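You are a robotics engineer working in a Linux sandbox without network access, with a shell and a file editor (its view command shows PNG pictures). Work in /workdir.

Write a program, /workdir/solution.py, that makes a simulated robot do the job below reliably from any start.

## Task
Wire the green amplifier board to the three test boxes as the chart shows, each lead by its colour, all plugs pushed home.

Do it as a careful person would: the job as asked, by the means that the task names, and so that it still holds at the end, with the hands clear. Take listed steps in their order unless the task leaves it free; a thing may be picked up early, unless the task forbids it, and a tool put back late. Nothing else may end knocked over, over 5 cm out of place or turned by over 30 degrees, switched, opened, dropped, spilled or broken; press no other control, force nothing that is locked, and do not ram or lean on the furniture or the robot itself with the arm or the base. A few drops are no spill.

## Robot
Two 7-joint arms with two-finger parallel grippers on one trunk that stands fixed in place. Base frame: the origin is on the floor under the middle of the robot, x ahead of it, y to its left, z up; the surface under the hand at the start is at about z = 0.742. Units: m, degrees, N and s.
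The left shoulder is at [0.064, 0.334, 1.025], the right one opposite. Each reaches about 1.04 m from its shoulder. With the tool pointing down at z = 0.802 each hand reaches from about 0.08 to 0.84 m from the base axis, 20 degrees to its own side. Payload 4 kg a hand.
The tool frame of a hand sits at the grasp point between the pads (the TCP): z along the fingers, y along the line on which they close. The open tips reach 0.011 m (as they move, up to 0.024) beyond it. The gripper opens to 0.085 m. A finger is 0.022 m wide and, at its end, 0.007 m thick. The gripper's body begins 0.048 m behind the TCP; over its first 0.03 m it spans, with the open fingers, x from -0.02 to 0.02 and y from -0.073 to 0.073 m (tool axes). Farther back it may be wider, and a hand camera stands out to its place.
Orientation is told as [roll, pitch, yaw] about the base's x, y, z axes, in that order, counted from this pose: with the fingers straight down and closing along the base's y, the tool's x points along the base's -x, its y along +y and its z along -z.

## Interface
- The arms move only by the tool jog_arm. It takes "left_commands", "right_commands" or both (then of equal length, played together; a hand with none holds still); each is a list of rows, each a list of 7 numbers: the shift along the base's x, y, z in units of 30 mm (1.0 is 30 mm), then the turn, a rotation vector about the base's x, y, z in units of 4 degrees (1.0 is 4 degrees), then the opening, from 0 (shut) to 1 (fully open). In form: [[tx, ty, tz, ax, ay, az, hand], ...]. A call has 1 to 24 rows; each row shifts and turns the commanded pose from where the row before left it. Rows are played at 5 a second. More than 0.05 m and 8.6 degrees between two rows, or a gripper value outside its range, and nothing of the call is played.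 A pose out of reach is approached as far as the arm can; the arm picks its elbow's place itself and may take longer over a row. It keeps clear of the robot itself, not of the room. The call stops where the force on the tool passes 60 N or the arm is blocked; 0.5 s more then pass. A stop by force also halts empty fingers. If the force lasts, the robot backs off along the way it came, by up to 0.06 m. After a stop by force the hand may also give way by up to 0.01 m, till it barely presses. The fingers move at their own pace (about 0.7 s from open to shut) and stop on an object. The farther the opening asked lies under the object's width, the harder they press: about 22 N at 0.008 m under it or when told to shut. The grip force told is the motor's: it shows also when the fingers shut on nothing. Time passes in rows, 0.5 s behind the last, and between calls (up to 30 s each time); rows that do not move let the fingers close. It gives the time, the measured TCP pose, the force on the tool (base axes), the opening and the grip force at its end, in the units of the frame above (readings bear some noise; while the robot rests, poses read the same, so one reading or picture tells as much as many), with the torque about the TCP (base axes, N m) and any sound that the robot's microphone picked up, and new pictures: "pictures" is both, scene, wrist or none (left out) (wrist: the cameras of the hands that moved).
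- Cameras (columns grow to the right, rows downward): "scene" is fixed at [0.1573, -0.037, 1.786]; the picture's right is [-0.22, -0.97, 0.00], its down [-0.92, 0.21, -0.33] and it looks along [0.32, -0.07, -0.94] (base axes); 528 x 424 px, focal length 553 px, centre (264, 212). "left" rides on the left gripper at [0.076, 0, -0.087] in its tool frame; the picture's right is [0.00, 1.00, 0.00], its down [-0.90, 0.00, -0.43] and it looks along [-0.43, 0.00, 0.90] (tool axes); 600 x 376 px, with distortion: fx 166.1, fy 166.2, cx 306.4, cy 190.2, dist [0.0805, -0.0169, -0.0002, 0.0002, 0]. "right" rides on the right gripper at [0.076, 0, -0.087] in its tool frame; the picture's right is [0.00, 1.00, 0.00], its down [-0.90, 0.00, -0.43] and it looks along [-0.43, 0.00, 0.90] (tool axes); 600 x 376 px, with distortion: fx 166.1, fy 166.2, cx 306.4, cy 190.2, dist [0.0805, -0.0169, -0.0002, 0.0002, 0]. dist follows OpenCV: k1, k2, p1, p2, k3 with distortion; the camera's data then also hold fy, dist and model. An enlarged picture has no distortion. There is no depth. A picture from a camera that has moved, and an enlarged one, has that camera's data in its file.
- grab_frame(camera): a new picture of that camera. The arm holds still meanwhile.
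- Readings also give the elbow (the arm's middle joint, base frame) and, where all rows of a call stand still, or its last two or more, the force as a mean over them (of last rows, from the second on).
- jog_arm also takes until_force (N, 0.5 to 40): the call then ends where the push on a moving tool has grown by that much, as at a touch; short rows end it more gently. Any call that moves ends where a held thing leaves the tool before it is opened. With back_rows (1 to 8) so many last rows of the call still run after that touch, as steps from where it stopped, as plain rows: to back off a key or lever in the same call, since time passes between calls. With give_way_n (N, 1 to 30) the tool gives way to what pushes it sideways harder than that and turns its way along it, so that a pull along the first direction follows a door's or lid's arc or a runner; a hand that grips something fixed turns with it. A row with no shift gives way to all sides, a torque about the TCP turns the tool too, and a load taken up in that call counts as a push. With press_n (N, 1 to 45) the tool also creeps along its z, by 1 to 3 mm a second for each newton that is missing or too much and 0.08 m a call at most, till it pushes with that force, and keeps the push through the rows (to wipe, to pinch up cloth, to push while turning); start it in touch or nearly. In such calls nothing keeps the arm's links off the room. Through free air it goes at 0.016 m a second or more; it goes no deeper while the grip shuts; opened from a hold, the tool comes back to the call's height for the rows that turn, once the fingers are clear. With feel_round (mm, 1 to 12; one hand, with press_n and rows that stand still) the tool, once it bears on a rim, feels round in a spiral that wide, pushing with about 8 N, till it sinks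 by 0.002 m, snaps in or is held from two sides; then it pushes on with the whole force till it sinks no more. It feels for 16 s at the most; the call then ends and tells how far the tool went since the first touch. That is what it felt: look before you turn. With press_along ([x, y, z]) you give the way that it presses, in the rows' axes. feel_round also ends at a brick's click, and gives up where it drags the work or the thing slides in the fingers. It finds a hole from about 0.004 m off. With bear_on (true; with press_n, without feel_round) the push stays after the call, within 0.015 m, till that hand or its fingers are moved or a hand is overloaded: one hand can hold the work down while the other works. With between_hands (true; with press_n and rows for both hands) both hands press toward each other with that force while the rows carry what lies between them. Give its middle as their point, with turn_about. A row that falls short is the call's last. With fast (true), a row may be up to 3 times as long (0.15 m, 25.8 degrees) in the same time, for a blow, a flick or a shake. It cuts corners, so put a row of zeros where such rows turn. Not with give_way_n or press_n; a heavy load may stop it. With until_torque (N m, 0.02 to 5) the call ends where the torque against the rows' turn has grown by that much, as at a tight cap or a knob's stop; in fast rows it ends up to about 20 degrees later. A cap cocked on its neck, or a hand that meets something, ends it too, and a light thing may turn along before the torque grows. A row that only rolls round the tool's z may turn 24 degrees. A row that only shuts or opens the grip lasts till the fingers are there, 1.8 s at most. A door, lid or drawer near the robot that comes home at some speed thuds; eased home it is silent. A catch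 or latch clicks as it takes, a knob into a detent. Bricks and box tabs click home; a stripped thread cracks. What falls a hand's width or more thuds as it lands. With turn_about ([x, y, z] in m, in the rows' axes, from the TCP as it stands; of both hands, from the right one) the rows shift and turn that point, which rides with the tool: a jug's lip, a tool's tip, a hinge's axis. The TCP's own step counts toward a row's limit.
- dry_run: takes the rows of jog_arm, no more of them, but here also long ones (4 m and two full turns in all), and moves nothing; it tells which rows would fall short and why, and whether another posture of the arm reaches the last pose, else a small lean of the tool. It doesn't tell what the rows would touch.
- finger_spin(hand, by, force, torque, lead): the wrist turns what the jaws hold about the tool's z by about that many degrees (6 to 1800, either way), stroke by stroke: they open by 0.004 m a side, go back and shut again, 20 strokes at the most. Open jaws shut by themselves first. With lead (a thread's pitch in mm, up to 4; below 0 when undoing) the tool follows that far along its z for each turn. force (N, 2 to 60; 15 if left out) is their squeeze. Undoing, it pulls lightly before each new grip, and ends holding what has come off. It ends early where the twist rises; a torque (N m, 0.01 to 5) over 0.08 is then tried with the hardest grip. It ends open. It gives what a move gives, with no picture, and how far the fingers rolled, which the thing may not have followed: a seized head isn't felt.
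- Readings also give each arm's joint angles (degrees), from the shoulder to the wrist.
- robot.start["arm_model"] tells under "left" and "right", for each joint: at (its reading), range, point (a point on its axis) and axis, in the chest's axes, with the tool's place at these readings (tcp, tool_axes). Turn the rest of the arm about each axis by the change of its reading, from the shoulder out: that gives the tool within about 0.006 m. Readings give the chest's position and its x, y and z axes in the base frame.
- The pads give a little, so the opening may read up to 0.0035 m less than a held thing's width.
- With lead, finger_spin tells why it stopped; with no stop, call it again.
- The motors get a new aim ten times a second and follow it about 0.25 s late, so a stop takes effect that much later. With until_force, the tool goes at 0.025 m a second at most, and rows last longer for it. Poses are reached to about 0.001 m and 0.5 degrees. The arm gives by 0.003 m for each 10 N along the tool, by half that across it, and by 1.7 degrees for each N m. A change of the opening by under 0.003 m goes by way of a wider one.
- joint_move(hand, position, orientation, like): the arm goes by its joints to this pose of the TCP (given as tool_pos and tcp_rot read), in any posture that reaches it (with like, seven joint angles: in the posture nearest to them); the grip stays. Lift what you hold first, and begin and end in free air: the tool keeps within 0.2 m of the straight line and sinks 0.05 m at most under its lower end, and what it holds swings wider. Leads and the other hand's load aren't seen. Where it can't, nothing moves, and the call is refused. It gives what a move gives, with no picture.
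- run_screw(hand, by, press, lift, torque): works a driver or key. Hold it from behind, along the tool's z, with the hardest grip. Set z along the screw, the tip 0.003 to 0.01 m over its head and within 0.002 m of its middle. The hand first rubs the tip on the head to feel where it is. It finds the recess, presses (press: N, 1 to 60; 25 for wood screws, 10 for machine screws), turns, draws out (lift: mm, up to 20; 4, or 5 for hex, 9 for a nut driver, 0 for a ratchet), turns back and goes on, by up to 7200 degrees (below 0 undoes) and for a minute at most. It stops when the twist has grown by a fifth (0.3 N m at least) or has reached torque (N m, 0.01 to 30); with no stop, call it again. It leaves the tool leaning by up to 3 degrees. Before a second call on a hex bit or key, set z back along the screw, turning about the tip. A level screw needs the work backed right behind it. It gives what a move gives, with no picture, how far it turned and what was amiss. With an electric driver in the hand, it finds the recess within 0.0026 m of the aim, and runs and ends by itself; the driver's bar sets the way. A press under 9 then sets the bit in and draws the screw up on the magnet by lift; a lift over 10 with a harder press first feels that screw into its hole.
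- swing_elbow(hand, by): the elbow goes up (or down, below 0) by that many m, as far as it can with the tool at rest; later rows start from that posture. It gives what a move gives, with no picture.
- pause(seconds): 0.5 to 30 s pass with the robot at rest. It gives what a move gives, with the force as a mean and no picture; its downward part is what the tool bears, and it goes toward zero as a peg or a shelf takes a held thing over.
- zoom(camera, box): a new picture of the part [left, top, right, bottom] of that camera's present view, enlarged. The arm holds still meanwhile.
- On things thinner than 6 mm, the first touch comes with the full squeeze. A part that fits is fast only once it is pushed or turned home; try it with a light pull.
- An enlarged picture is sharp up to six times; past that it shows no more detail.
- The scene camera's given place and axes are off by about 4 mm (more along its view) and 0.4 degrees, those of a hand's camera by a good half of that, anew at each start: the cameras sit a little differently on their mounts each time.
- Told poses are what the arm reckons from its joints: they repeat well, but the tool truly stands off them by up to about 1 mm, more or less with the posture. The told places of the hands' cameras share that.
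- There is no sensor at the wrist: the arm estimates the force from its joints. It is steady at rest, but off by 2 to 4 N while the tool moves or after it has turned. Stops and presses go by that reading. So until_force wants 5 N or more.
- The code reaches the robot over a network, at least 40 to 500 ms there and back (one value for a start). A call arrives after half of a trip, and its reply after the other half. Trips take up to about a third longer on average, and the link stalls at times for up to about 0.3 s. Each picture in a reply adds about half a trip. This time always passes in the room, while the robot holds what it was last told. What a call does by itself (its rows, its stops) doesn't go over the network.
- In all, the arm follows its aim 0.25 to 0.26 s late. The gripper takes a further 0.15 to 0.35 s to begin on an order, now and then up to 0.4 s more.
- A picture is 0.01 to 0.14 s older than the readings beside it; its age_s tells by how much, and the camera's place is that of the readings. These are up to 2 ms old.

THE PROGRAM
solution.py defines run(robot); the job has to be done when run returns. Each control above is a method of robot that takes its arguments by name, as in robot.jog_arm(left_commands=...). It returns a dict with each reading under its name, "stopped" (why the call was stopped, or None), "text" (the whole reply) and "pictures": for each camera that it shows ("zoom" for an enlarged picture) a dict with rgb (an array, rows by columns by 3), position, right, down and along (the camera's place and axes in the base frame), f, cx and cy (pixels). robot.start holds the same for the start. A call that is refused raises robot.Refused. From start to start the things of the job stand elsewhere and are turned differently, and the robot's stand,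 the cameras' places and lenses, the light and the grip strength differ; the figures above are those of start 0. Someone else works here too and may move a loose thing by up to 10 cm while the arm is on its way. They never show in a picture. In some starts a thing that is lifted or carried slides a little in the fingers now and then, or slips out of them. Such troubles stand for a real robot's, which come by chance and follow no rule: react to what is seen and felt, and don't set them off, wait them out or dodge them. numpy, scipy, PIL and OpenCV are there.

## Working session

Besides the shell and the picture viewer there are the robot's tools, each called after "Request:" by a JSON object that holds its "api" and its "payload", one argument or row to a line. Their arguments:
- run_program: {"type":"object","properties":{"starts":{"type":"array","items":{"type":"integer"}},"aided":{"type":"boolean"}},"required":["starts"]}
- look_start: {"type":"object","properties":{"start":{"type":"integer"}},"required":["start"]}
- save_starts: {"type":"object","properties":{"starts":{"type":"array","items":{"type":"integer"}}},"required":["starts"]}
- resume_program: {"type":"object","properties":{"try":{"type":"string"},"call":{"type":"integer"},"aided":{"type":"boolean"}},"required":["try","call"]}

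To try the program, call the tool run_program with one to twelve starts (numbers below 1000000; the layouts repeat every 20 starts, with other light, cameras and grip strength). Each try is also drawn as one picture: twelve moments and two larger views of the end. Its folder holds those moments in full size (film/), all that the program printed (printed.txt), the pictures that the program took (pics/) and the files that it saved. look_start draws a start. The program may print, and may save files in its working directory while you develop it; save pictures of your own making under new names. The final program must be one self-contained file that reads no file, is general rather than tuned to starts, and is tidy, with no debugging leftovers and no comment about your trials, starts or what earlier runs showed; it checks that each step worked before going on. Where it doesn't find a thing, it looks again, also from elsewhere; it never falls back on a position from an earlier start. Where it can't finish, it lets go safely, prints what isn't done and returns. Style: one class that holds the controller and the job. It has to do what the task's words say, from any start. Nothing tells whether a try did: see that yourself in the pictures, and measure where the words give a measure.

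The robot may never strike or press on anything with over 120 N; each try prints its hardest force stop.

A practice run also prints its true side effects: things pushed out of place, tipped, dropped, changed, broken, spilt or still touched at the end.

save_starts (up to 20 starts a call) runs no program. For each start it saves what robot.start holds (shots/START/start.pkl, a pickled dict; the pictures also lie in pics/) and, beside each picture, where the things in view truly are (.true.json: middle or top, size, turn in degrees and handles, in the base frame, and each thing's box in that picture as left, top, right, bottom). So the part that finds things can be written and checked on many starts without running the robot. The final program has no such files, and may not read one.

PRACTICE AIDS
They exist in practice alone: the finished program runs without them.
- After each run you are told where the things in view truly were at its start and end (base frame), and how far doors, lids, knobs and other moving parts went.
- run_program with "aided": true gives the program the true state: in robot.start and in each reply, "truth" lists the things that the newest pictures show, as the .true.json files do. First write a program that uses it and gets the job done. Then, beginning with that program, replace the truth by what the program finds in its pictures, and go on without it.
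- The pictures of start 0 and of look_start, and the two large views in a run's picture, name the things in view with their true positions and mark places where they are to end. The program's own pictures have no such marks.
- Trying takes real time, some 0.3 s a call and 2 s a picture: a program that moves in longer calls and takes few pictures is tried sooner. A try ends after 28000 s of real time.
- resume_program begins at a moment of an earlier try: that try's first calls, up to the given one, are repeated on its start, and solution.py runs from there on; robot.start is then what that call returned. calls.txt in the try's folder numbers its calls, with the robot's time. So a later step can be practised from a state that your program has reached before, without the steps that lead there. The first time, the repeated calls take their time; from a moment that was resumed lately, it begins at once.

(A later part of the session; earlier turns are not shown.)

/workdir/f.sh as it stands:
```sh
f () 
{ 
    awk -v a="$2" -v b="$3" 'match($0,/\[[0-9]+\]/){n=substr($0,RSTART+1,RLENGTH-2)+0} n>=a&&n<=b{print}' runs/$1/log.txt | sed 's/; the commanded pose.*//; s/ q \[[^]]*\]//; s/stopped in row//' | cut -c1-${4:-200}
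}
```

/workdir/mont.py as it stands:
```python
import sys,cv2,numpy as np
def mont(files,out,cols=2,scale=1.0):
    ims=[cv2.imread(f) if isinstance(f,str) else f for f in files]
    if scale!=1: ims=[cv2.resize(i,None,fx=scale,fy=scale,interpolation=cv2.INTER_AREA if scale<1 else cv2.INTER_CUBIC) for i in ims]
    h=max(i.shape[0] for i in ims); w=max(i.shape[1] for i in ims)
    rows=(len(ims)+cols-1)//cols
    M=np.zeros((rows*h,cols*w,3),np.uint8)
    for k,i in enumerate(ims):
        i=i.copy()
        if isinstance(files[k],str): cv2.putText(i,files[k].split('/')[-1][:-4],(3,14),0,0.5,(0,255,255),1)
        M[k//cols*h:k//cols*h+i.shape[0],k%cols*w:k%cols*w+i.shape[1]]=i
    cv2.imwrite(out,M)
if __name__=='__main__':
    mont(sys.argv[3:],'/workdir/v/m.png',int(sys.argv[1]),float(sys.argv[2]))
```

```bash
cd /workdir; . ./f.sh; grep calib runs/023_start25/log.txt; f 023_start25 120 172 175 | grep -v "jog_arm r" | grep -v "pic p" | cut -c1-190
```

```text
NOTE [25] calibration [-1.189   0.8977 -1.1789 -2.5742  1.8301 -1.2188 -1.1421  0.0534 -1.5435  1.8744 -2.2322  0.9827  1.1552  0.4387] 114 [0.1636 0.4025 0.9406]
  [120] t275.4 jog_arm l [0.5151, 0.1243, 0.9352] [12.3, -35.8, -39.1] F [-0.1, -1.5, 2.2] gap 0.0512 
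  [121] t277.3 jog_arm l [0.5157, 0.1246, 0.9353] [12.2, -35.8, -39.1] F [0.9, -0.7, 1.2] gap 0.012 
      truth [([0.495, 0.085, 1.153], 20, 63.0), ([0.524, 0.124, 0.914], 11, 63.0)]
NOTE [122] grip left 0.5553 [ 0.0034 -0.0011  0.0233] [-0.6669 -0.0142 -0.745 ] 41.8371 0.0094 was [0.006  0.     0.0183] [-0.6424 -0.     -0.7664] 0.5553 0.4842
  [123] t280.5 swing_elbow r [0.4961, 0.0869, 1.1758] [0.1, -15.0, 53.0] F [-0.8, 0.5, -1.8] gap 0.0116 
  [124] t284.6 jog_arm l [0.487, 0.1465, 0.944] [4.5, -31.8, -13.2] F [0.8, -2.2, 0.1] gap 0.012 
  [125] t285.6 swing_elbow l [0.487, 0.1466, 0.9439] [4.5, -31.7, -13.2] F [0.7, -2.6, 0.2] gap 0.012 
  [126] t288.4 jog_arm l [0.46, 0.1704, 0.9521] [0.1, -25.2, 10.4] F [-0.1, 1.1, 0.9] gap 0.012 
  [127] t289.4 swing_elbow l [0.4602, 0.1703, 0.952] [0.1, -25.2, 10.4] F [-0.5, 0.7, 0.4] gap 0.012 
  [128] t294.9 jog_arm l [0.4605, 0.1691, 0.952] [-0.3, -24.8, 11.0] F [0.2, 0.1, 0.5] gap 0.012 
<< take_hanging True cpu 6.9
NOTE [128] STEP green take True {'left': 'upright', 'right': 'upright'}
>> plug_in [left green [board 2] 0] [128]
NOTE [128] roll 0
  [129] t296.0 swing_elbow l [0.4607, 0.1696, 0.952] [-0.2, -24.8, 10.9] F [0.0, -0.3, 0.5] gap 0.012 
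  [130] t298.0 jog_arm l [0.5176, 0.0579, 0.9325] [-0.9, -33.3, 4.2] F [-1.2, -0.3, -0.7] gap 0.012 
  [131] t299.0 swing_elbow l [0.5175, 0.0583, 0.9329] [-1.0, -33.3, 4.2] F [-1.0, -0.9, -0.7] gap 0.012 
  [132] t300.9 jog_arm l [0.576, -0.0529, 0.9151] [-1.5, -42.0, -2.8] F [-0.4, 0.5, -1.8] gap 0.012 
      truth [([0.629, -0.203, 0.895], 20, 56.0), ([0.585, -0.054, 0.894], 3, 91.0)]
NOTE [133] ring [-9.8    -5.9324 -0.    ] 0.2059
  [134] t302.3 swing_elbow l [0.576, -0.0528, 0.915] [-1.5, -42.0, -2.7] F [-0.1, -0.1, -1.7] gap 0.012 
  [135] t304.2 jog_arm l [0.5491, -0.021, 0.9149] [-1.1, -41.4, -1.5] F [-1.0, 1.7, -2.0] gap 0.012 
      truth [([0.628, -0.203, 0.895], 20, 56.0), ([0.558, -0.022, 0.894], 3, 92.0)]
NOTE [136] ring [-15.1578  -1.4761   0.    ] 0.1895
  [137] t306.6 jog_arm l [0.5533, -0.0788, 0.9154] [-0.9, -42.1, -6.0] F [-0.3, 0.2, -0.3] gap 0.012 
      truth [([0.628, -0.203, 0.895], 20, 56.0), ([0.562, -0.08, 0.894], 3, 88.0)]
NOTE [138] ring [-15.2464  -7.1572   0.    ] 0.2050
  [139] t307.9 swing_elbow l [0.5532, -0.0789, 0.9151] [-0.9, -42.1, -6.1] F [-0.3, -0.2, -0.3] gap 0.012 
  [140] t309.4 jog_arm l [0.5359, -0.0488, 0.8903] [-1.1, -41.6, -5.0] F [0.1, 0.7, -1.4] gap 0.012 
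  [141] t311.3 jog_arm l [0.5362, -0.0482, 0.839] [-0.9, -42.1, -4.6] F [-0.1, 1.3, 0.0] gap 0.012 
      truth [([0.628, -0.203, 0.895], 20, 56.0), ([0.545, -0.049, 0.819], 3, 90.0)]
NOTE [142] ring [-5.9546 -1.2091  0.    ] 0.1875
NOTE [142] grip left 0.5367 [ 0.0033 -0.0007  0.0228] [-0.6678 -0.0084 -0.7443] 41.9003 0.0089 was [ 0.0034 -0.0011  0.0233] [-0.6669 -0.0142 -0.745 ] 0.5393 0.5367
  [143] t314.1 jog_arm l [0.5448, -0.049, 0.8345] [-0.9, -42.1, -4.5] F [-0.7, 1.9, 0.0] gap 0.012 
  [144] t316.6 jog_arm l [0.5453, -0.0489, 0.8268] [-0.9, -42.1, -4.6] F [0.2, -0.8, 0.1] gap 0.012 
  [145] t317.5 jog_arm l [0.545, -0.0488, 0.8417] [-0.9, -42.0, -4.5] F [0.3, -0.7, -0.7] gap 0.012 
  [146] t321.0 jog_arm l [0.5525, -0.0264, 0.8458] [-0.9, -42.1, -4.5] F [-0.7, -2.1, 0.1] gap 0.012 
  [147] t324.4 jog_arm l [0.5196, -0.0716, 0.8453] [-0.9, -42.0, -4.6] F [0.5, -1.9, -0.4] gap 0.012 
  [148] t327.8 jog_arm l [0.5134, -0.0318, 0.8454] [-0.9, -42.0, -4.6] F [1.3, -0.7, -2.2] gap 0.012 
  [149] t331.1 jog_arm l [0.5586, -0.0653, 0.845] [-0.9, -42.0, -4.5] F [0.4, -1.2, -1.1] gap 0.012 
  [150] t333.0 jog_arm l [0.5372, -0.0491, 0.8469] [-0.9, -42.1, -4.6] F [0.4, -1.8, 0.5] gap 0.012 
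  [151] t333.9 jog_arm l [0.5371, -0.0494, 0.8396] [-0.9, -42.1, -4.6] F [0.6, -2.1, 0.0] gap 0.012 
      truth [([0.628, -0.203, 0.895], 20, 56.0), ([0.546, -0.05, 0.818], 3, 90.0)]
NOTE [152] grip left 0.5255 [ 0.0039 -0.0001  0.0232] [-0.668  -0.0033 -0.7441] 41.9136 0.0096 was [ 0.0033 -0.0007  0.0228] [-0.6678 -0.0084 -0.7443] 0.5264 0.5255
  [153] t336.3 jog_arm l [0.536, -0.0491, 0.8347] [-0.3, -42.0, -5.5] F [0.7, -1.8, -0.1] gap 0.012 
  [154] t338.4 jog_arm l [0.5365, -0.0499, 0.8268] [-0.4, -42.1, -5.3] F [-2.1, 0.4, 6.1] gap 0.012 
NOTE [154] depth 0.0032
  [155] t341.2 jog_arm l [0.5388, -0.0503, 0.8261] [-0.7, -43.0, -5.0] F [-3.1, 2.1, 20.4] gap 0.012 
NOTE [155] pressed 21 0.0037 False
  [156] t344.0 jog_arm l [0.543, -0.0514, 0.8184] [-1.0, -43.6, -4.7] F [3.6, -0.1, 19.9] gap 0.012 
NOTE [156] pressed 27 0.0112 False
  [157] t344.9 jog_arm l [0.541, -0.051, 0.8187] [-0.7, -43.0, -5.0] F [4.2, -1.1, 9.5] gap 0.012 
  [158] t345.8 jog_arm l [0.5394, -0.0506, 0.8187] [-0.6, -42.6, -5.1] F [2.2, -1.3, 6.1] gap 0.012 
  [159] t346.7 jog_arm l [0.5376, -0.05, 0.8191] [-0.4, -42.3, -5.3] F [0.3, -1.2, 2.6] gap 0.012 
      truth [([0.628, -0.203, 0.895], 20, 56.0), ([0.548, -0.051, 0.805], 17, 92.0)]
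NOTE [160] stands 0.2735 [-0.0001 -0.0007  0.0152]
  [161] t350.9 jog_arm l [0.5365, -0.0497, 0.865] [-0.4, -42.0, -5.4] F [-0.8, 0.6, -1.3] gap 0.012 
<< plug_in False cpu 4.0
NOTE [161] STEP green board False {'left': 'upright', 'right': 'upright'}
>> plug_in [left green [board 2] 1] [161]
NOTE [161] roll -10
  [162] t352.5 jog_arm l [0.5754, -0.0585, 0.9151] [-0.2, -41.7, -13.7] F [-1.1, -0.1, 0.5] gap 0.012 
      truth [([0.628, -0.203, 0.896], 20, 56.0), ([0.585, -0.061, 0.901], 17, 83.0)]
NOTE [163] ring [ 5.2966  0.506  -0.    ] 0.1931
  [164] t353.9 swing_elbow l [0.5752, -0.0586, 0.9149] [-0.1, -41.7, -13.7] F [-1.1, -0.2, 0.4] gap 0.012 
  [165] t355.0 jog_arm l [0.5534, -0.0224, 0.9153] [-0.6, -42.2, -12.3] F [0.2, -0.1, -1.3] gap 0.012 
      truth [([0.628, -0.202, 0.896], 20, 56.0), ([0.563, -0.024, 0.901], 17, 85.0)]
NOTE [166] ring [-16.4798   0.9758  -0.    ] 0.2037
  [167] t356.8 jog_arm l [0.5488, -0.0809, 0.9151] [-0.3, -42.0, -17.0] F [-0.4, 2.6, 0.3] gap 0.012 
      truth [([0.628, -0.203, 0.894], 20, 56.0), ([0.558, -0.084, 0.901], 17, 80.0)]
NOTE [168] ring [-14.7511  -5.9666   0.    ] 0.2002
  [169] t358.2 swing_elbow l [0.5488, -0.0807, 0.9148] [-0.3, -42.0, -16.9] F [-0.6, 2.5, -0.3] gap 0.012 
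  [170] t359.5 jog_arm l [0.5369, -0.0477, 0.8903] [0.2, -41.8, -15.5] F [-0.4, -0.7, -1.1] gap 0.012 
  [171] t361.3 jog_arm l [0.5368, -0.0479, 0.8395] [-0.3, -41.9, -15.0] F [-1.2, -0.3, 0.4] gap 0.012 
      truth [([0.628, -0.202, 0.896], 21, 56.0), ([0.546, -0.05, 0.825], 17, 82.0)]
NOTE [172] ring [-5.5854 -5.1593  0.    ] 0.1855
NOTE [172] grip left 0.3289 [-0.0014 -0.0008  0.0172] [-0.8382  0.0026 -0.5454] 56.9464 0.0009 was [ 0.0039 -0.0001  0.0232] [-0.668  -0.0033 -0.7441] 0.3289 0.2350
```

```bash
cd /workdir; export OMP_NUM_THREADS=1; python3 mont.py 4 0.62 $(ls runs/023_start25/*gre_{aim,grip_is_fit,stands_proud}.png | sort | head -16)
```

```text
(no output)
```

View /workdir/v/m.png

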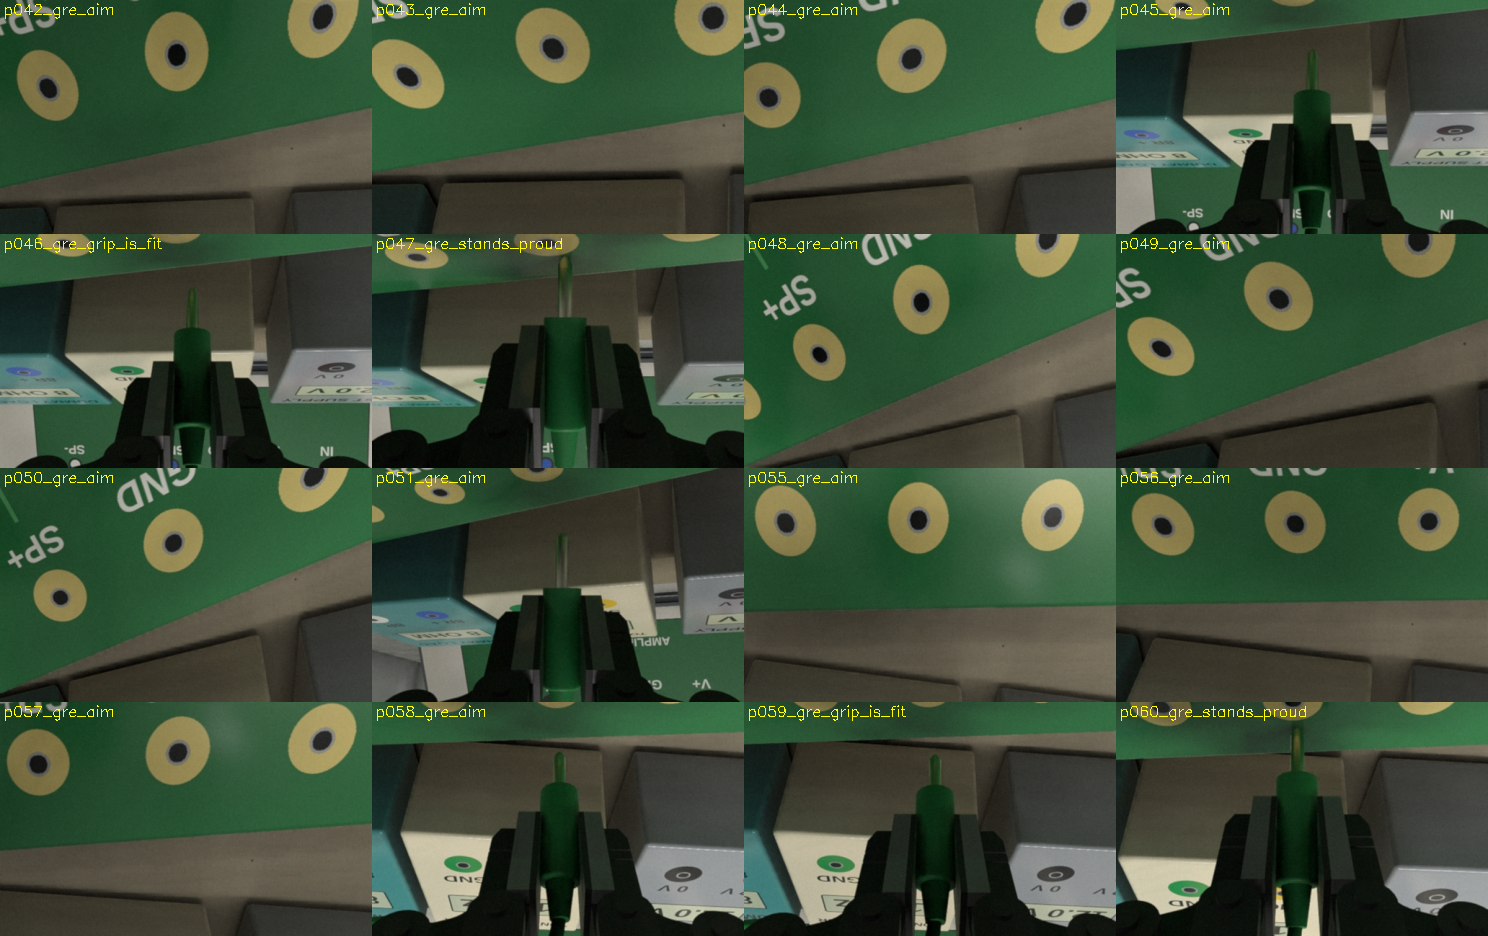

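```bash
cd /workdir; . ./f.sh; f 023_start25 26 112 165 | grep -v "pic p" | cut -c1-165 | head -90
```

```text
  [26] t50.5 jog_arm r [0.4406, -0.3129, 1.1697] [0.0, -15.2, 36.2] F [0.6, 1.2, 1.1] gap 0.0853 
  [27] t53.0 jog_arm l [0.491, 0.1297, 1.0113] [-0.1, -9.9, 8.0] F [-0.8, 1.0, -1.6] gap 0.0853 
      truth [([0.416, 0.078, 0.748], 92, 68.0), ([0.402, 0.044, 0.748], 90, 68.0)]
      truth [([0.416, 0.078, 0.748], 92, 68.0), ([0.402, 0.044, 0.748], 90, 68.0)]
      truth [([0.416, 0.078, 0.748], 92, 68.0), ([0.402, 0.044, 0.748], 90, 68.0)]
      truth [([0.416, 0.078, 0.748], 92, 68.0), ([0.402, 0.044, 0.748], 90, 68.0)]
  [32] t57.5 jog_arm l [0.4598, 0.3794, 1.101] [0.1, -14.9, 39.0] F [-0.5, 2.5, -2.0] gap 0.0853 
  [33] t60.0 jog_arm r [0.4905, -0.2718, 1.0137] [-0.1, -9.9, 41.4] F [0.2, 1.2, -1.1] gap 0.0853 
      truth [([0.416, 0.078, 0.748], 92, 68.0), ([0.402, 0.044, 0.748], 90, 68.0)]
      truth [([0.416, 0.078, 0.748], 92, 68.0), ([0.402, 0.044, 0.748], 90, 68.0)]
<< spot_lead Plug(0.44,[0.4176 0.0767 0.748 ],[ 0.92  -0.391  0.   ]) cpu 12.6
  [36] t75.7 jog_arm r [0.4393, -0.3118, 1.1675] [-0.1, -14.9, 36.8] F [-0.4, 1.8, 0.4] gap 0.0853 
  [37] t78.6 jog_arm l [0.4164, 0.077, 0.9077] [0.3, -0.2, -2.7] F [-1.8, 1.4, -1.3] gap 0.0188 
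      truth [([0.416, 0.078, 0.748], 92, 68.0), ([0.402, 0.044, 0.748], 90, 68.0)]
  [39] t84.8 jog_arm l [0.4039, 0.0434, 0.8938] [-0.2, -0.1, -22.3] F [-1.8, 1.1, -0.8] gap 0.0188 
  [40] t86.1 jog_arm l [0.4035, 0.0435, 0.8231] [-0.1, 0.2, -22.3] F [-0.9, 0.6, 0.9] gap 0.0188 
      truth [([0.416, 0.078, 0.748], 92, 68.0), ([0.402, 0.044, 0.748], 90, 68.0)]
NOTE [41] lying Plug(0.50,[0.4036 0.0424 0.748 ],[ 0.924 -0.381  0.   ]) 0
  [42] t88.8 jog_arm l [0.4037, 0.0419, 0.7882] [-0.1, 0.2, -22.2] F [-1.4, 0.2, -0.9] gap 0.0188 
  [43] t90.3 jog_arm l [0.403, 0.0424, 0.7695] [0.1, -0.3, -22.2] F [1.7, -0.6, 0.8] gap 0.0188 
  [44] t91.6 jog_arm l [0.404, 0.0428, 0.7693] [0.1, -0.3, -22.2] F [2.1, -0.5, 0.5] gap 0.012 
  [45] t93.3 jog_arm l [0.4038, 0.0419, 0.8269] [0.1, -0.1, -22.2] F [3.5, -3.2, -5.6] gap 0.012 
  [46] t94.9 jog_arm l [0.4031, 0.042, 0.8927] [0.0, -0.6, -22.2] F [1.2, -0.5, 1.0] gap 0.0 STOP  4 (left hand): the held thing left the tool
   HEARD thud
<< pick False cpu 16.8
NOTE [46] STEP green pick False {'left': None, 'right': None}
  [47] t96.1 jog_arm l [0.4028, 0.0419, 0.9302] [0.0, -0.6, -22.2] F [2.3, -1.0, 0.2] gap 0.0 
  [48] t99.2 jog_arm l [0.4604, 0.3807, 1.0997] [0.1, -15.0, 39.3] F [1.6, -0.1, -0.6] gap 0.0 
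>> pick [green] [48]
  [49] t101.5 jog_arm l [0.4899, 0.1288, 1.0114] [0.2, -9.9, 7.7] F [1.7, 0.7, 0.0] gap 0.0 
      truth [([0.417, 0.078, 0.748], 90, 76.0), ([0.362, 0.074, 0.747], 83, 73.0)]
      truth [([0.417, 0.078, 0.748], 90, 76.0), ([0.362, 0.074, 0.747], 83, 73.0)]
      truth [([0.417, 0.078, 0.748], 90, 76.0), ([0.362, 0.074, 0.747], 83, 73.0)]
      truth [([0.417, 0.078, 0.748], 90, 76.0), ([0.362, 0.074, 0.747], 83, 73.0)]
  [54] t105.9 jog_arm l [0.4603, 0.3797, 1.1005] [0.0, -15.1, 39.0] F [1.9, 0.0, -2.0] gap 0.0 
  [55] t108.4 jog_arm r [0.4897, -0.2697, 1.0141] [0.1, -9.8, 41.6] F [-0.8, 0.6, -2.3] gap 0.0853 
      truth [([0.417, 0.078, 0.748], 90, 76.0), ([0.362, 0.074, 0.747], 83, 73.0)]
      truth [([0.417, 0.078, 0.748], 90, 76.0), ([0.362, 0.074, 0.747], 83, 73.0)]
<< spot_lead Plug(0.45,[0.3635 0.0728 0.748 ],[ 0.965 -0.261  0.   ]) cpu 13.8
  [58] t125.1 jog_arm r [0.441, -0.3135, 1.1683] [-0.2, -15.2, 36.1] F [-0.6, 1.7, 0.1] gap 0.0853 
  [59] t129.0 jog_arm l [0.3638, 0.0736, 0.9083] [-0.2, 0.1, -7.7] F [0.4, -1.5, -0.2] gap 0.0188 
      truth [([0.417, 0.078, 0.748], 90, 76.0), ([0.362, 0.074, 0.747], 83, 73.0)]
  [61] t134.1 jog_arm l [0.3527, 0.0752, 0.8933] [-0.1, 0.2, -13.1] F [0.8, -1.2, 0.2] gap 0.0188 
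  [62] t136.0 jog_arm l [0.3537, 0.0739, 0.8237] [0.1, -0.3, -13.5] F [1.3, -0.9, -0.2] gap 0.0188 
      truth [([0.417, 0.078, 0.748], 90, 76.0), ([0.362, 0.074, 0.747], 83, 73.0)]
NOTE [63] lying Plug(0.48,[0.3628 0.0726 0.748 ],[ 0.974 -0.228  0.   ]) -0.0100
  [64] t138.6 jog_arm l [0.3524, 0.0753, 0.7877] [0.1, -0.2, -13.5] F [-0.4, 0.7, -1.1] gap 0.0188 
  [65] t140.1 jog_arm l [0.3537, 0.075, 0.7684] [-0.1, 0.1, -13.5] F [0.2, 0.0, 0.5] gap 0.0188 
  [66] t141.7 jog_arm l [0.3536, 0.0749, 0.7686] [-0.1, 0.1, -13.0] F [0.4, -0.3, 1.1] gap 0.012 
  [67] t143.6 jog_arm l [0.3559, 0.0732, 0.8285] [-0.3, -0.1, -12.9] F [4.6, -2.2, -2.5] gap 0.012 
  [68] t147.2 jog_arm l [0.3537, 0.0746, 1.0806] [-0.1, 0.2, -13.0] F [-1.2, -0.4, 0.1] gap 0.012 
  [69] t149.7 jog_arm l [0.4601, 0.0745, 1.2325] [-8.9, -23.4, -11.4] F [-0.4, -0.4, -0.5] gap 0.012 
<< pick True cpu 17.8
NOTE [69] STEP green pick True {'left': 'across', 'right': None}
>> take_hanging [right green 0] [69]
  [70] t163.2 joint_move l [0.5324, 0.1215, 1.2611] [-0.3, 59.8, -172.6] F [0.1, 2.9, -1.1] gap 0.012 
  [71] t165.8 jog_arm r [0.4401, -0.3138, 1.1695] [-0.2, -15.2, 36.1] F [-0.3, 1.2, -0.8] gap 0.0056 
  [72] t169.2 jog_arm r [0.6108, 0.0685, 1.0099] [0.3, -34.7, 108.0] F [0.1, 2.6, 0.9] gap 0.0056 
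      truth [([0.603, 0.139, 0.928], 14, 135.0), ([0.558, 0.126, 1.242], 141, -59.0)]
  [74] t171.4 jog_arm r [0.4951, 0.0312, 1.0114] [-0.3, -35.4, 107.8] F [-0.1, 2.8, 0.3] gap 0.0056 
      truth [([0.604, 0.14, 0.928], 14, 135.0), ([0.558, 0.126, 1.242], 141, -59.0)]
NOTE [75] hanging Plug(0.00,[0.52  0.12  0.922],[0. 0. 1.]) [0. 0. 0.]
  [76] t174.4 jog_arm r [0.6296, 0.0752, 0.9808] [0.1, -34.8, 107.9] F [-0.3, 3.5, 2.3] gap 0.0056 
      truth [([0.605, 0.14, 0.928], 14, 135.0), ([0.558, 0.126, 1.242], 141, -59.0)]
NOTE [77] hanging Plug(0.00,[0.52  0.12  0.922],[0. 0. 1.]) [0. 0. 0.]
  [78] t176.8 jog_arm r [0.4772, 0.0249, 0.9809] [-0.2, -34.8, 107.9] F [-0.6, 3.4, 0.3] gap 0.0056 
      truth [([0.605, 0.14, 0.928], 14, 135.0), ([0.558, 0.126, 1.242], 141, -59.0)]
NOTE [79] hanging Plug(0.00,[0.52  0.12  0.922],[0. 0. 1.]) [0. 0. 0.]
  [80] t179.7 jog_arm r [0.5942, 0.0528, 1.05] [0.1, -35.2, 107.9] F [-1.0, 3.8, -0.8] gap 0.0056 
      truth [([0.605, 0.14, 0.928], 14, 135.0), ([0.558, 0.126, 1.242], 141, -59.0)]
NOTE [81] hanging Plug(0.00,[0.52  0.12  0.922],[0. 0. 1.]) [0. 0. 0.]
  [82] t181.6 jog_arm r [0.5086, 0.0241, 1.0514] [-0.3, -35.3, 107.9] F [0.0, 3.3, 1.4] gap 0.0056 
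      truth [([0.605, 0.14, 0.928], 14, 135.0), ([0.557, 0.126, 1.242], 141, -59.0)]
NOTE [83] hanging Plug(0.00,[0.52  0.12  0.922],[0. 0. 1.]) [0. 0. 0.]
  [84] t184.3 jog_arm r [0.6107, 0.0684, 1.0114] [0.3, -34.7, 107.9] F [-1.6, 2.6, 1.1] gap 0.0056 
      truth [([0.605, 0.14, 0.928], 14, 135.0), ([0.558, 0.126, 1.242], 141, -59.0)]
NOTE [85] hanging Plug(0.00,[0.52  0.12  0.922],[0. 0. 1.]) [0. 0. 0.]
<< find_hanging None cpu 4.1
<< take_hanging False cpu 4.2
NOTE [85] STEP green take False {'left': 'across', 'right': None}
  [86] t188.3 jog_arm r [0.4395, -0.3131, 1.1697] [0.0, -15.0, 36.1] F [0.8, 1.5, 0.4] gap 0.0056 
>> take_hanging [right green 1] [86]
  [87] t189.9 jog_arm l [0.5313, 0.1168, 1.2611] [0.5, 60.3, 163.6] F [-1.1, 3.4, -1.4] gap 0.012 
  [88] t190.9 jog_arm r [0.44, -0.3125, 1.1697] [0.0, -15.1, 36.1] F [0.3, 1.4, 1.4] gap 0.0056 
  [89] t195.0 jog_arm r [0.6106, 0.0675, 1.0119] [-0.1, -34.6, 107.8] F [-0.5, 2.6, -1.1] gap 0.0056 
      truth [([0.606, 0.103, 0.928], 14, 111.0), ([0.556, 0.11, 1.242], 141, -83.0)]
  [91] t198.5 jog_arm r [0.4963, 0.033, 1.0096] [0.0, -35.1, 107.7] F [0.2, 2.6, 0.2] gap 0.0056 
      truth [([0.606, 0.103, 0.928], 14, 111.0), ([0.556, 0.11, 1.242], 141, -83.0)]
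NOTE [92] hanging Plug(0.04,[0.6056 0.102  0.9253],[-0.351  0.924 -0.152]) [ 0.0856 -0.018   0.0033]
  [93] t202.7 jog_arm r [0.6284, 0.0733, 0.9819] [0.1, -35.0, 107.8] F [0.3, 2.7, 0.0] gap 0.0056 
```

View /workdir/runs/023_start25/film.png

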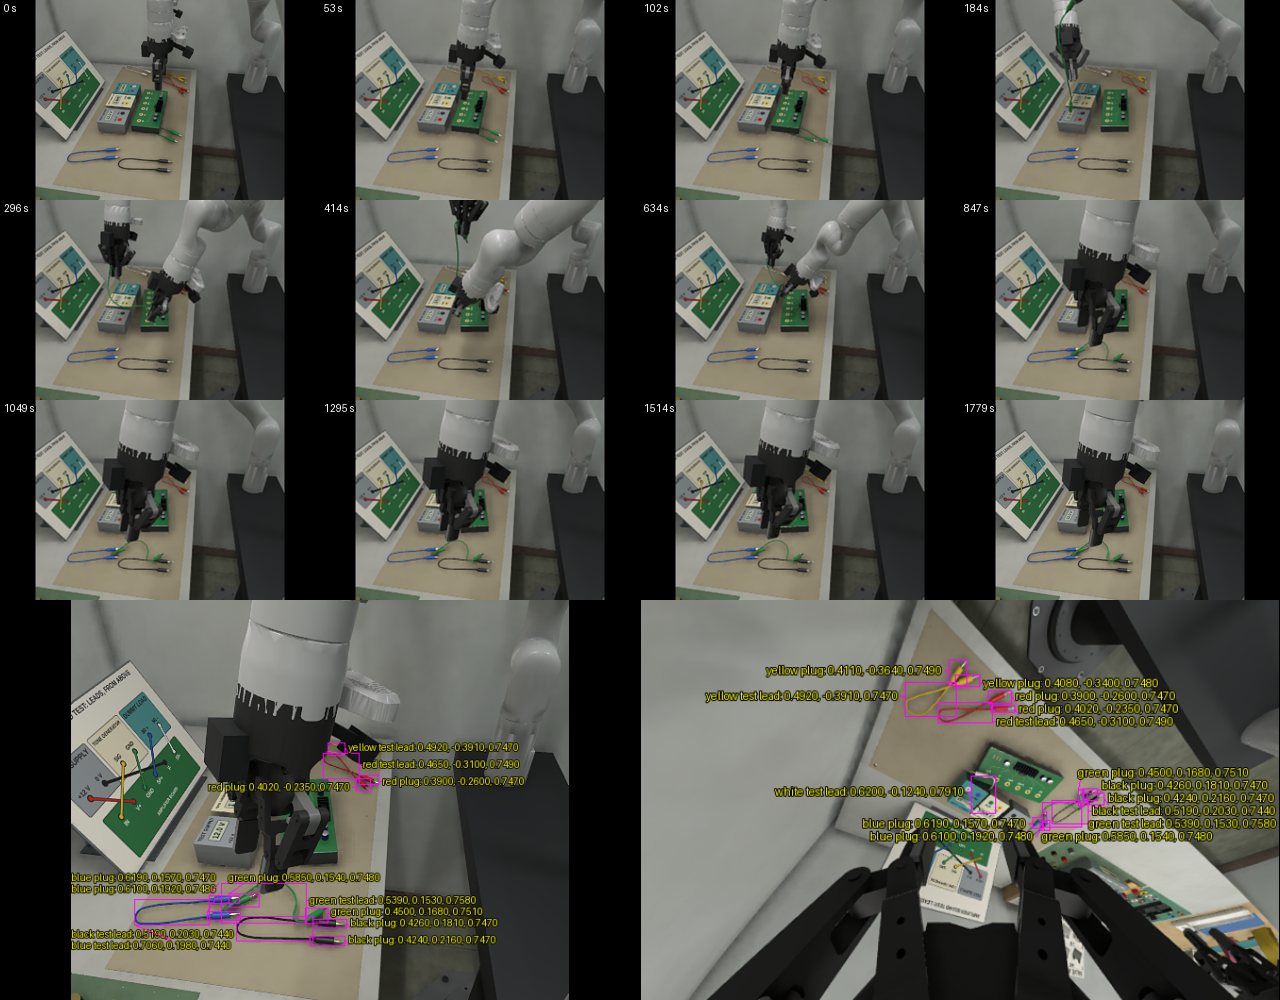

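```bash
cd /workdir && cp old/wrapper.py solution.py && cat solution.py && wc -l src/*.py && cat src/10_head.py src/20_motion.py src/25_places.py
```

```text
import sys; sys.path.insert(0,'/workdir')
from dev import *
class Cap(Exception): pass
class R(Run):
    def next_step(s,*a):
        if s.state['clock']>1750: raise Cap()
        return super().next_step(*a)
def run(robot):
    try: R(robot).work()
    except Cap: print('capped')
   54 src/10_head.py
  237 src/20_motion.py
   18 src/25_places.py
   68 src/30_camera.py
  115 src/40_survey.py
   44 src/45_chart.py
  180 src/50_plugs.py
  150 src/60_pick.py
  190 src/70_take.py
  166 src/80_plug.py
   73 src/90_job.py
 1295 total
from collections import Counter, namedtuple
from itertools import cycle, islice, product

import cv2
import numpy as np
from scipy.optimize import least_squares, linear_sum_assignment
from scipy.spatial.transform import Rotation

HANDS = ("left", "right")
OTHER = {"left": "right", "right": "left"}
UP = np.array([0.0, 0.0, 1.0])
FINGERS_DOWN = np.diag([-1.0, 1.0, -1.0])

# Sizes of the things, m.
TABLE_Z = 0.742
BOARD_HEIGHT, BOX_HEIGHT = 0.035, 0.055
PITCH = 0.038
PIN, BODY, TAIL = 0.017, 0.030, 0.010
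PIN_RADIUS, BODY_RADIUS, CABLE_RADIUS = 0.002, 0.00595, 0.0016
PIN_GRIP = -0.0285  # from a plug's middle to where the fingers hold only its pin

# The leads' colours, and how bright their lines on the chart are against its paper (red, green, blue).
COLOURS = ("red", "yellow", "black", "green", "blue", "white")
CHART_INKS = np.array([(0.91, 0.3, 0.29), (0.99, 0.85, 0.28), (0.26, 0.27, 0.28),
                       (0.26, 0.62, 0.37), (0.24, 0.41, 0.8), (1.0, 1.0, 1.0)])

# How the hands lean while they hold a plug upright, degrees.
LEAN = 35.0
SIDE = {"left": 1.0, "right": -1.0}

# A plug as it is seen: how well it fits, the middle of its body, and its axis from the pin to the cable.
Plug = namedtuple("Plug", "score middle way")


class Wiring:
    def __init__(self, robot):
        self.robot = robot
        self.start = robot.start
        self.state = dict(robot.start)
        self.random = np.random.default_rng(0)
        self.opening = {hand: min(1.0, self.gap(hand) / 0.085) for hand in HANDS}
        self.chain = {hand: self.read_chain(hand) for hand in HANDS}
        self.mount = {hand: np.zeros(6) for hand in HANDS}  # how far each camera sits off its told place
        self.station = None  # middle and axes of the board's row of sockets
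        self.wall_y = -0.47
        self.sockets = {}
        self.filled = {}  # for each socket that holds a plug, whether that is fully home
        self.overview = []
        self.tried_grips = []
        self.holds = {hand: None for hand in HANDS}  # None, "across", "askew" or "upright"
        self.in_hand = {}  # the held plug's middle and axis in the tool frame
        self.roll = 0.0  # how far the hand that plugs in is turned to the left of its easy heading
        self.snapped = False

    # ------------------------------------------------------------------ readings

    def pose(self, hand):
        turn = Rotation.from_euler("xyz", self.state[hand + "_tcp_rot"], degrees=True)
        return np.array(self.state[hand + "_tool_pos"]), turn.as_matrix() @ FINGERS_DOWN

    def joints(self, hand):
        return np.radians(self.state[hand + "_joint angles"])

    def gap(self, hand):
        return self.state[hand + "_finger_gap"]

    def force(self, hand):
        return np.array(self.state[hand + "_contact_force"])

    def call(self, control, **arguments):
        try:
            reply = getattr(self.robot, control)(**arguments)
        except self.robot.Refused as refusal:
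            return {"stopped": f"refused: {refusal}"}
        self.state.update(reply)
        self.snapped |= "snap" in (reply.get("heard") or "")
        for hand in HANDS:
            if self.gap(hand) < 0.008:
                self.holds[hand] = None
        return reply

    # ------------------------------------------------------------------ arm model

    @staticmethod
    def attitude(heading, lean=0.0):
        """Tool axes with the fingers leaning toward `heading` and the camera on the near, lower side."""
        return Rotation.from_euler("yz", [-lean, heading], degrees=True).as_matrix() @ FINGERS_DOWN

    def read_chain(self, hand):
        model = self.state["arm_model"][hand]
        axes, origin = np.array(self.state["chest axes"]).T, np.array(self.state["chest position"])
        joint_axes = np.array(model["axis"]) @ axes.T
        joint_axes /= np.linalg.norm(joint_axes, axis=1, keepdims=True)
        cross = np.array([np.cross(np.eye(3), axis) for axis in joint_axes])
        return dict(at=np.radians(model["at"]), range=np.radians(model["range"]), axes=joint_axes,
                    cross=cross, cross2=cross @ cross, points=np.array(model["point"]) @ axes.T + origin,
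                    tcp=axes @ model["tcp"] + origin,
                    tool=Rotation.from_matrix(axes @ np.array(model["tool_axes"]).T).as_matrix())

    def forward(self, hand, q):
        """Tool position, tool axes, joint points and Jacobian at the joint angles q."""
        chain = self.chain[hand]
        change = (q - chain["at"])[:, None, None]
        turns = np.eye(3) + np.sin(change) * chain["cross"] + (1 - np.cos(change)) * chain["cross2"]
        turn, shift = np.eye(3), np.zeros(3)
        points, axes = np.empty((7, 3)), np.empty((7, 3))
        for i in range(7):
            points[i], axes[i] = turn @ chain["points"][i] + shift, turn @ chain["axes"][i]
            turn = turn @ turns[i]
            shift = points[i] - turn @ chain["points"][i]
        tcp = turn @ chain["tcp"] + shift
        return tcp, turn @ chain["tool"], points, np.vstack([np.cross(axes, tcp - points).T, axes.T])

    def inverse(self, hand, q, position, axes, steps=25):
        """The joint angles for a pose that lie nearest to q, or None."""
        q = np.array(q, float)
        for _ in range(steps):
            tcp, tool, _, jacobian = self.forward(hand, q)
            error = np.r_[position - tcp, cv2.Rodrigues(axes @ tool.T)[0].ravel()]
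            if np.abs(error).max() < 2e-4:
                return q
            step = jacobian.T @ np.linalg.solve(jacobian @ jacobian.T + 2e-5 * np.eye(6), error)
            q += step * min(1.0, 0.3 / np.abs(step).max())
        return None

    def spheres(self, hand, q):
        """Centres and radii of spheres that cover the arm."""
        tcp, tool, points, _ = self.forward(hand, q)
        links = np.vstack([np.linspace(points[1], points[3], 7), np.linspace(points[3], points[5], 6)[1:]])
        parts = np.array([[0, 0, -0.25, 0.048], [0, 0, -0.19, 0.048], [0, 0, -0.14, 0.048],
                          [-0.005, 0, -0.085, 0.048], [0.076, 0, -0.09, 0.025],
                          [0.06, 0.03, -0.14, 0.025], [0.06, -0.03, -0.14, 0.025],
                          [0, 0.05, -0.064, 0.018], [0, -0.05, -0.064, 0.018],
                          [0, 0.026, -0.02, 0.02], [0, -0.026, -0.02, 0.02], [0, 0, 0, 0.022]])
        return (np.vstack([links, tcp + parts[:, :3] @ tool.T]),
                np.r_[np.full(len(links), 0.055), parts[:, 3]])

    def clearance(self, hand, q, other_q=None):
        """Least distance of the arm from the side wall, the chart and the other arm."""
        centres, radii = self.spheres(hand, q)
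        others, other_radii = self.spheres(OTHER[hand], self.joints(OTHER[hand]) if other_q is None else other_q)
        apart = np.linalg.norm(centres[:, None] - others, axis=2) - radii[:, None] - other_radii
        room = min((centres[:, 1] - radii).min() - self.wall_y, apart.min() - 0.015)
        if self.station is not None:
            local = self.to_station(centres)
            front = (0.25 - local[:, 0]) * 0.88 + (centres[:, 2] - TABLE_Z) * 0.47
            outside = np.maximum.reduce([front, np.abs(local[:, 1]) - 0.23, centres[:, 2] - TABLE_Z - 0.29])
            room = min(room, (outside - radii).min())
        return room

    def slack(self, hand, q):
        """Least distance of a joint from its limits, radians."""
        limits = self.chain[hand]["range"]
        return min((q - limits[:, 0]).min(), (limits[:, 1] - q).min())

    def discomfort(self, hand, q):
        """Low for a posture with the elbow up, the wrist bent, and room all round."""
        limits = self.chain[hand]["range"]
        near_limit = np.maximum(0, (0.5, 0.3, 0.5, 0.3, 0.5, 0.5, 0.5) - np.minimum(q - limits[:, 0], limits[:, 1] - q))
        return (8 * (near_limit ** 2).sum() + 0.3 * q[2] ** 2 + max(0, 0.6 - q[5]) ** 2
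                + 600 * max(0, 0.06 - self.clearance(hand, q)) ** 2)

    def postures(self, hand, position, axes):
        """The postures that reach a pose within the joints' limits, the most comfortable first."""
        wrist = position - 0.31 * axes[:, 2] - self.chain[hand]["points"][1]
        azimuth = np.arctan2(wrist[1], wrist[0]) * np.sign(self.chain[hand]["axes"][0, 2])
        seeds = [np.array([azimuth, 0.6, 0, 1.5, 0, 0.9, roll]) for roll in (0, 1.6, -1.6, 3.1)]
        seed = min(seeds, key=lambda q: -np.trace(self.forward(hand, q)[1].T @ axes))
        first = self.inverse(hand, seed, position, axes, 80)
        if first is None:
            return []
        family = [first]
        for sign in (1, -1):
            q, way = first, sign * np.eye(7)[2]
            for _ in range(18):
                null = np.linalg.svd(self.forward(hand, q)[3])[2][-1]
                way = null * np.sign(null @ way)
                q = self.inverse(hand, q + 0.22 * way, position, axes)
                if q is None:
                    break
                family.append(q)
        family += [q * [1, 1, 1, 1, 1, -1, 1] + [0, 0, 0, 0, np.pi, 0, np.pi] for q in family if q[5] < 0]
        family = [(q + np.pi) % (2 * np.pi) - np.pi for q in family]
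        family = [q for q in family if self.slack(hand, q) > 0.08]
        return sorted(family, key=lambda q: self.discomfort(hand, q))

    @staticmethod
    def between(start, end, count):
        """`count` evenly spaced poses after `start`, up to `end`."""
        turn = Rotation.from_matrix(end[1] @ start[1].T).as_rotvec()
        return [(start[0] + t * (end[0] - start[0]), Rotation.from_rotvec(t * turn).as_matrix() @ start[1])
                for t in np.arange(1, count + 1) / count]

    @staticmethod
    def rows_needed(start, end, step):
        angle = Rotation.from_matrix(end[1] @ start[1].T).magnitude()
        return int(max(1, np.ceil(np.linalg.norm(end[0] - start[0]) / step), np.ceil(angle / np.radians(7))))

    def follow(self, hand, q, end):
        """The posture in which a straight move from q to the pose `end` arrives, or None if it is unsafe."""
        start = self.forward(hand, q)[:2]
        least = min(0.005, self.clearance(hand, q) - 0.002)
        tightest = min(0.04, self.slack(hand, q) - 0.01)
        for position, axes in self.between(start, end, self.rows_needed(start, end, 0.03)):
            q = self.inverse(hand, q, position, axes)
            if q is None or self.slack(hand, q) < tightest or self.clearance(hand, q) < least:
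                return None
        return q

    def sweep_is_clear(self, hand, q, lowest):
        """Whether the arm can go by its joints from where it is to q, with the tool above `lowest`."""
        start = self.joints(hand)
        least = min(0.005, self.clearance(hand, start) - 0.002)
        return all(self.clearance(hand, on_way) >= least and self.forward(hand, on_way)[0][2] > lowest
                   for on_way in np.linspace(start, q, 16))

    # ------------------------------------------------------------------ moves

    def jog(self, goals, step=0.035, **options):
        """Move one or both hands straight to their goals, {hand: (position, axes)}. Returns whether they got there."""
        starts = {hand: self.pose(hand) for hand in goals}
        count = max(self.rows_needed(starts[hand], goals[hand], step) for hand in goals)
        rows = {}
        for hand, (position, axes) in goals.items():
            turn = Rotation.from_matrix(axes @ starts[hand][1].T).as_rotvec(degrees=True)
            row = np.r_[(position - starts[hand][0]) / 0.03, turn / 4] / count
            rows[hand] = [[*row.tolist(), self.opening[hand]]] * count
        for first in range(0, count, 24):
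            commands = {hand + "_commands": rows[hand][first:first + 24] for hand in goals}
            if self.call("jog_arm", **commands, **options)["stopped"]:
                return False
        return all(np.linalg.norm(self.pose(hand)[0] - goals[hand][0]) < 0.008 for hand in goals)

    def carry(self, goals, step, **options):
        """Like jog, for moves with a lead in the hands: in stages, between which an elbow that has sunk is raised."""
        count = max(self.rows_needed(self.pose(hand), goals[hand], step) for hand in goals) // 7 + 1
        for poses in zip(*(self.between(self.pose(hand), goals[hand], count) for hand in goals)):
            for hand, pose in zip(goals, poses):
                ahead = self.follow(hand, self.joints(hand), pose)
                tight = ahead is None or abs(ahead[2]) > 0.55 or ahead[5] < 0.3 or self.clearance(hand, ahead) < 0.035
                if tight and abs(self.joints(hand)[2]) > 0.15:
                    self.call("swing_elbow", hand=hand, by=0.2)
            if not self.jog(dict(zip(goals, poses)), step, **options):
                return False
        return True

    def shift(self, hand, by, **options):
        position, axes = self.pose(hand)
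        return self.jog({hand: (position + by, axes)}, **options)

    def rise(self, hand, height, **options):
        """Go straight up, if need be, till the tool is this high over the table."""
        missing = TABLE_Z + height - self.pose(hand)[0][2]
        return missing < 0.005 or self.shift(hand, missing * UP, **options)

    def steps(self, hand, shifts, **options):
        """Play the shifts as the rows of one call."""
        rows = [[*(np.array(shift) / 0.03).tolist(), 0, 0, 0, self.opening[hand]] for shift in shifts]
        self.call("jog_arm", **{hand + "_commands": rows}, **options)

    def swing(self, hand, position, axes, q):
        """Go by the joints to a pose, into the posture q."""
        orientation = Rotation.from_matrix(axes @ FINGERS_DOWN).as_euler("xyz", degrees=True)
        return not self.call("joint_move", hand=hand, position=position.tolist(), orientation=orientation.tolist(),
                             like=np.degrees(q).tolist())["stopped"]

    def travel(self, hand, position, axes, step=0.035):
        """Bring a hand through free air to a pose and into a good posture. Returns whether it is there."""
        position = np.array(position, float)
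        lowest = min(position[2], self.pose(hand)[0][2]) - 0.04
        straight = self.follow(hand, self.joints(hand), (position, axes))
        worst = np.inf if straight is None else self.discomfort(hand, straight)
        if worst > 0.2:
            better = (q for q in self.postures(hand, position, axes)[:12]
                      if self.discomfort(hand, q) < worst - 0.12 and self.sweep_is_clear(hand, q, lowest))
            start = self.joints(hand)
            for q in islice(better, 3):
                if self.swing(hand, position, axes, q):
                    return True
                if np.abs(self.joints(hand) - start).max() > 0.02:
                    return False
        return straight is not None and self.jog({hand: (position, axes)}, step)

    def grip(self, hand, width):
        """Open or shut the fingers toward `width`; returns the gap they reach."""
        self.opening[hand] = float(np.clip(width / 0.085, 0, 1))
        if width > 0:
            self.holds[hand] = None
        self.steps(hand, np.zeros((1, 3)))
        return self.gap(hand)


    def azimuth(self, hand, position):
        """The direction from the hand's shoulder to a place, degrees."""
        offset = position - self.chain[hand]["points"][1]
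        return np.degrees(np.arctan2(offset[1], offset[0]))

    def easy(self, hand, position, lean, roll=0):
        """An attitude at this place that keeps the wrist well within its range."""
        return self.attitude(self.azimuth(hand, position) + 33 + roll, lean)

    def park(self, hand):
        """Raise a hand to its own side, out of the other's way."""
        position = np.array([0.46, 0.38, 1.1] if hand == "left" else [0.44, self.wall_y + 0.16, 1.17])
        if np.linalg.norm(self.pose(hand)[0] - position) < 0.01:
            return True
        self.rise(hand, 0.19)
        return self.travel(hand, position, self.easy(hand, position, 15))
```

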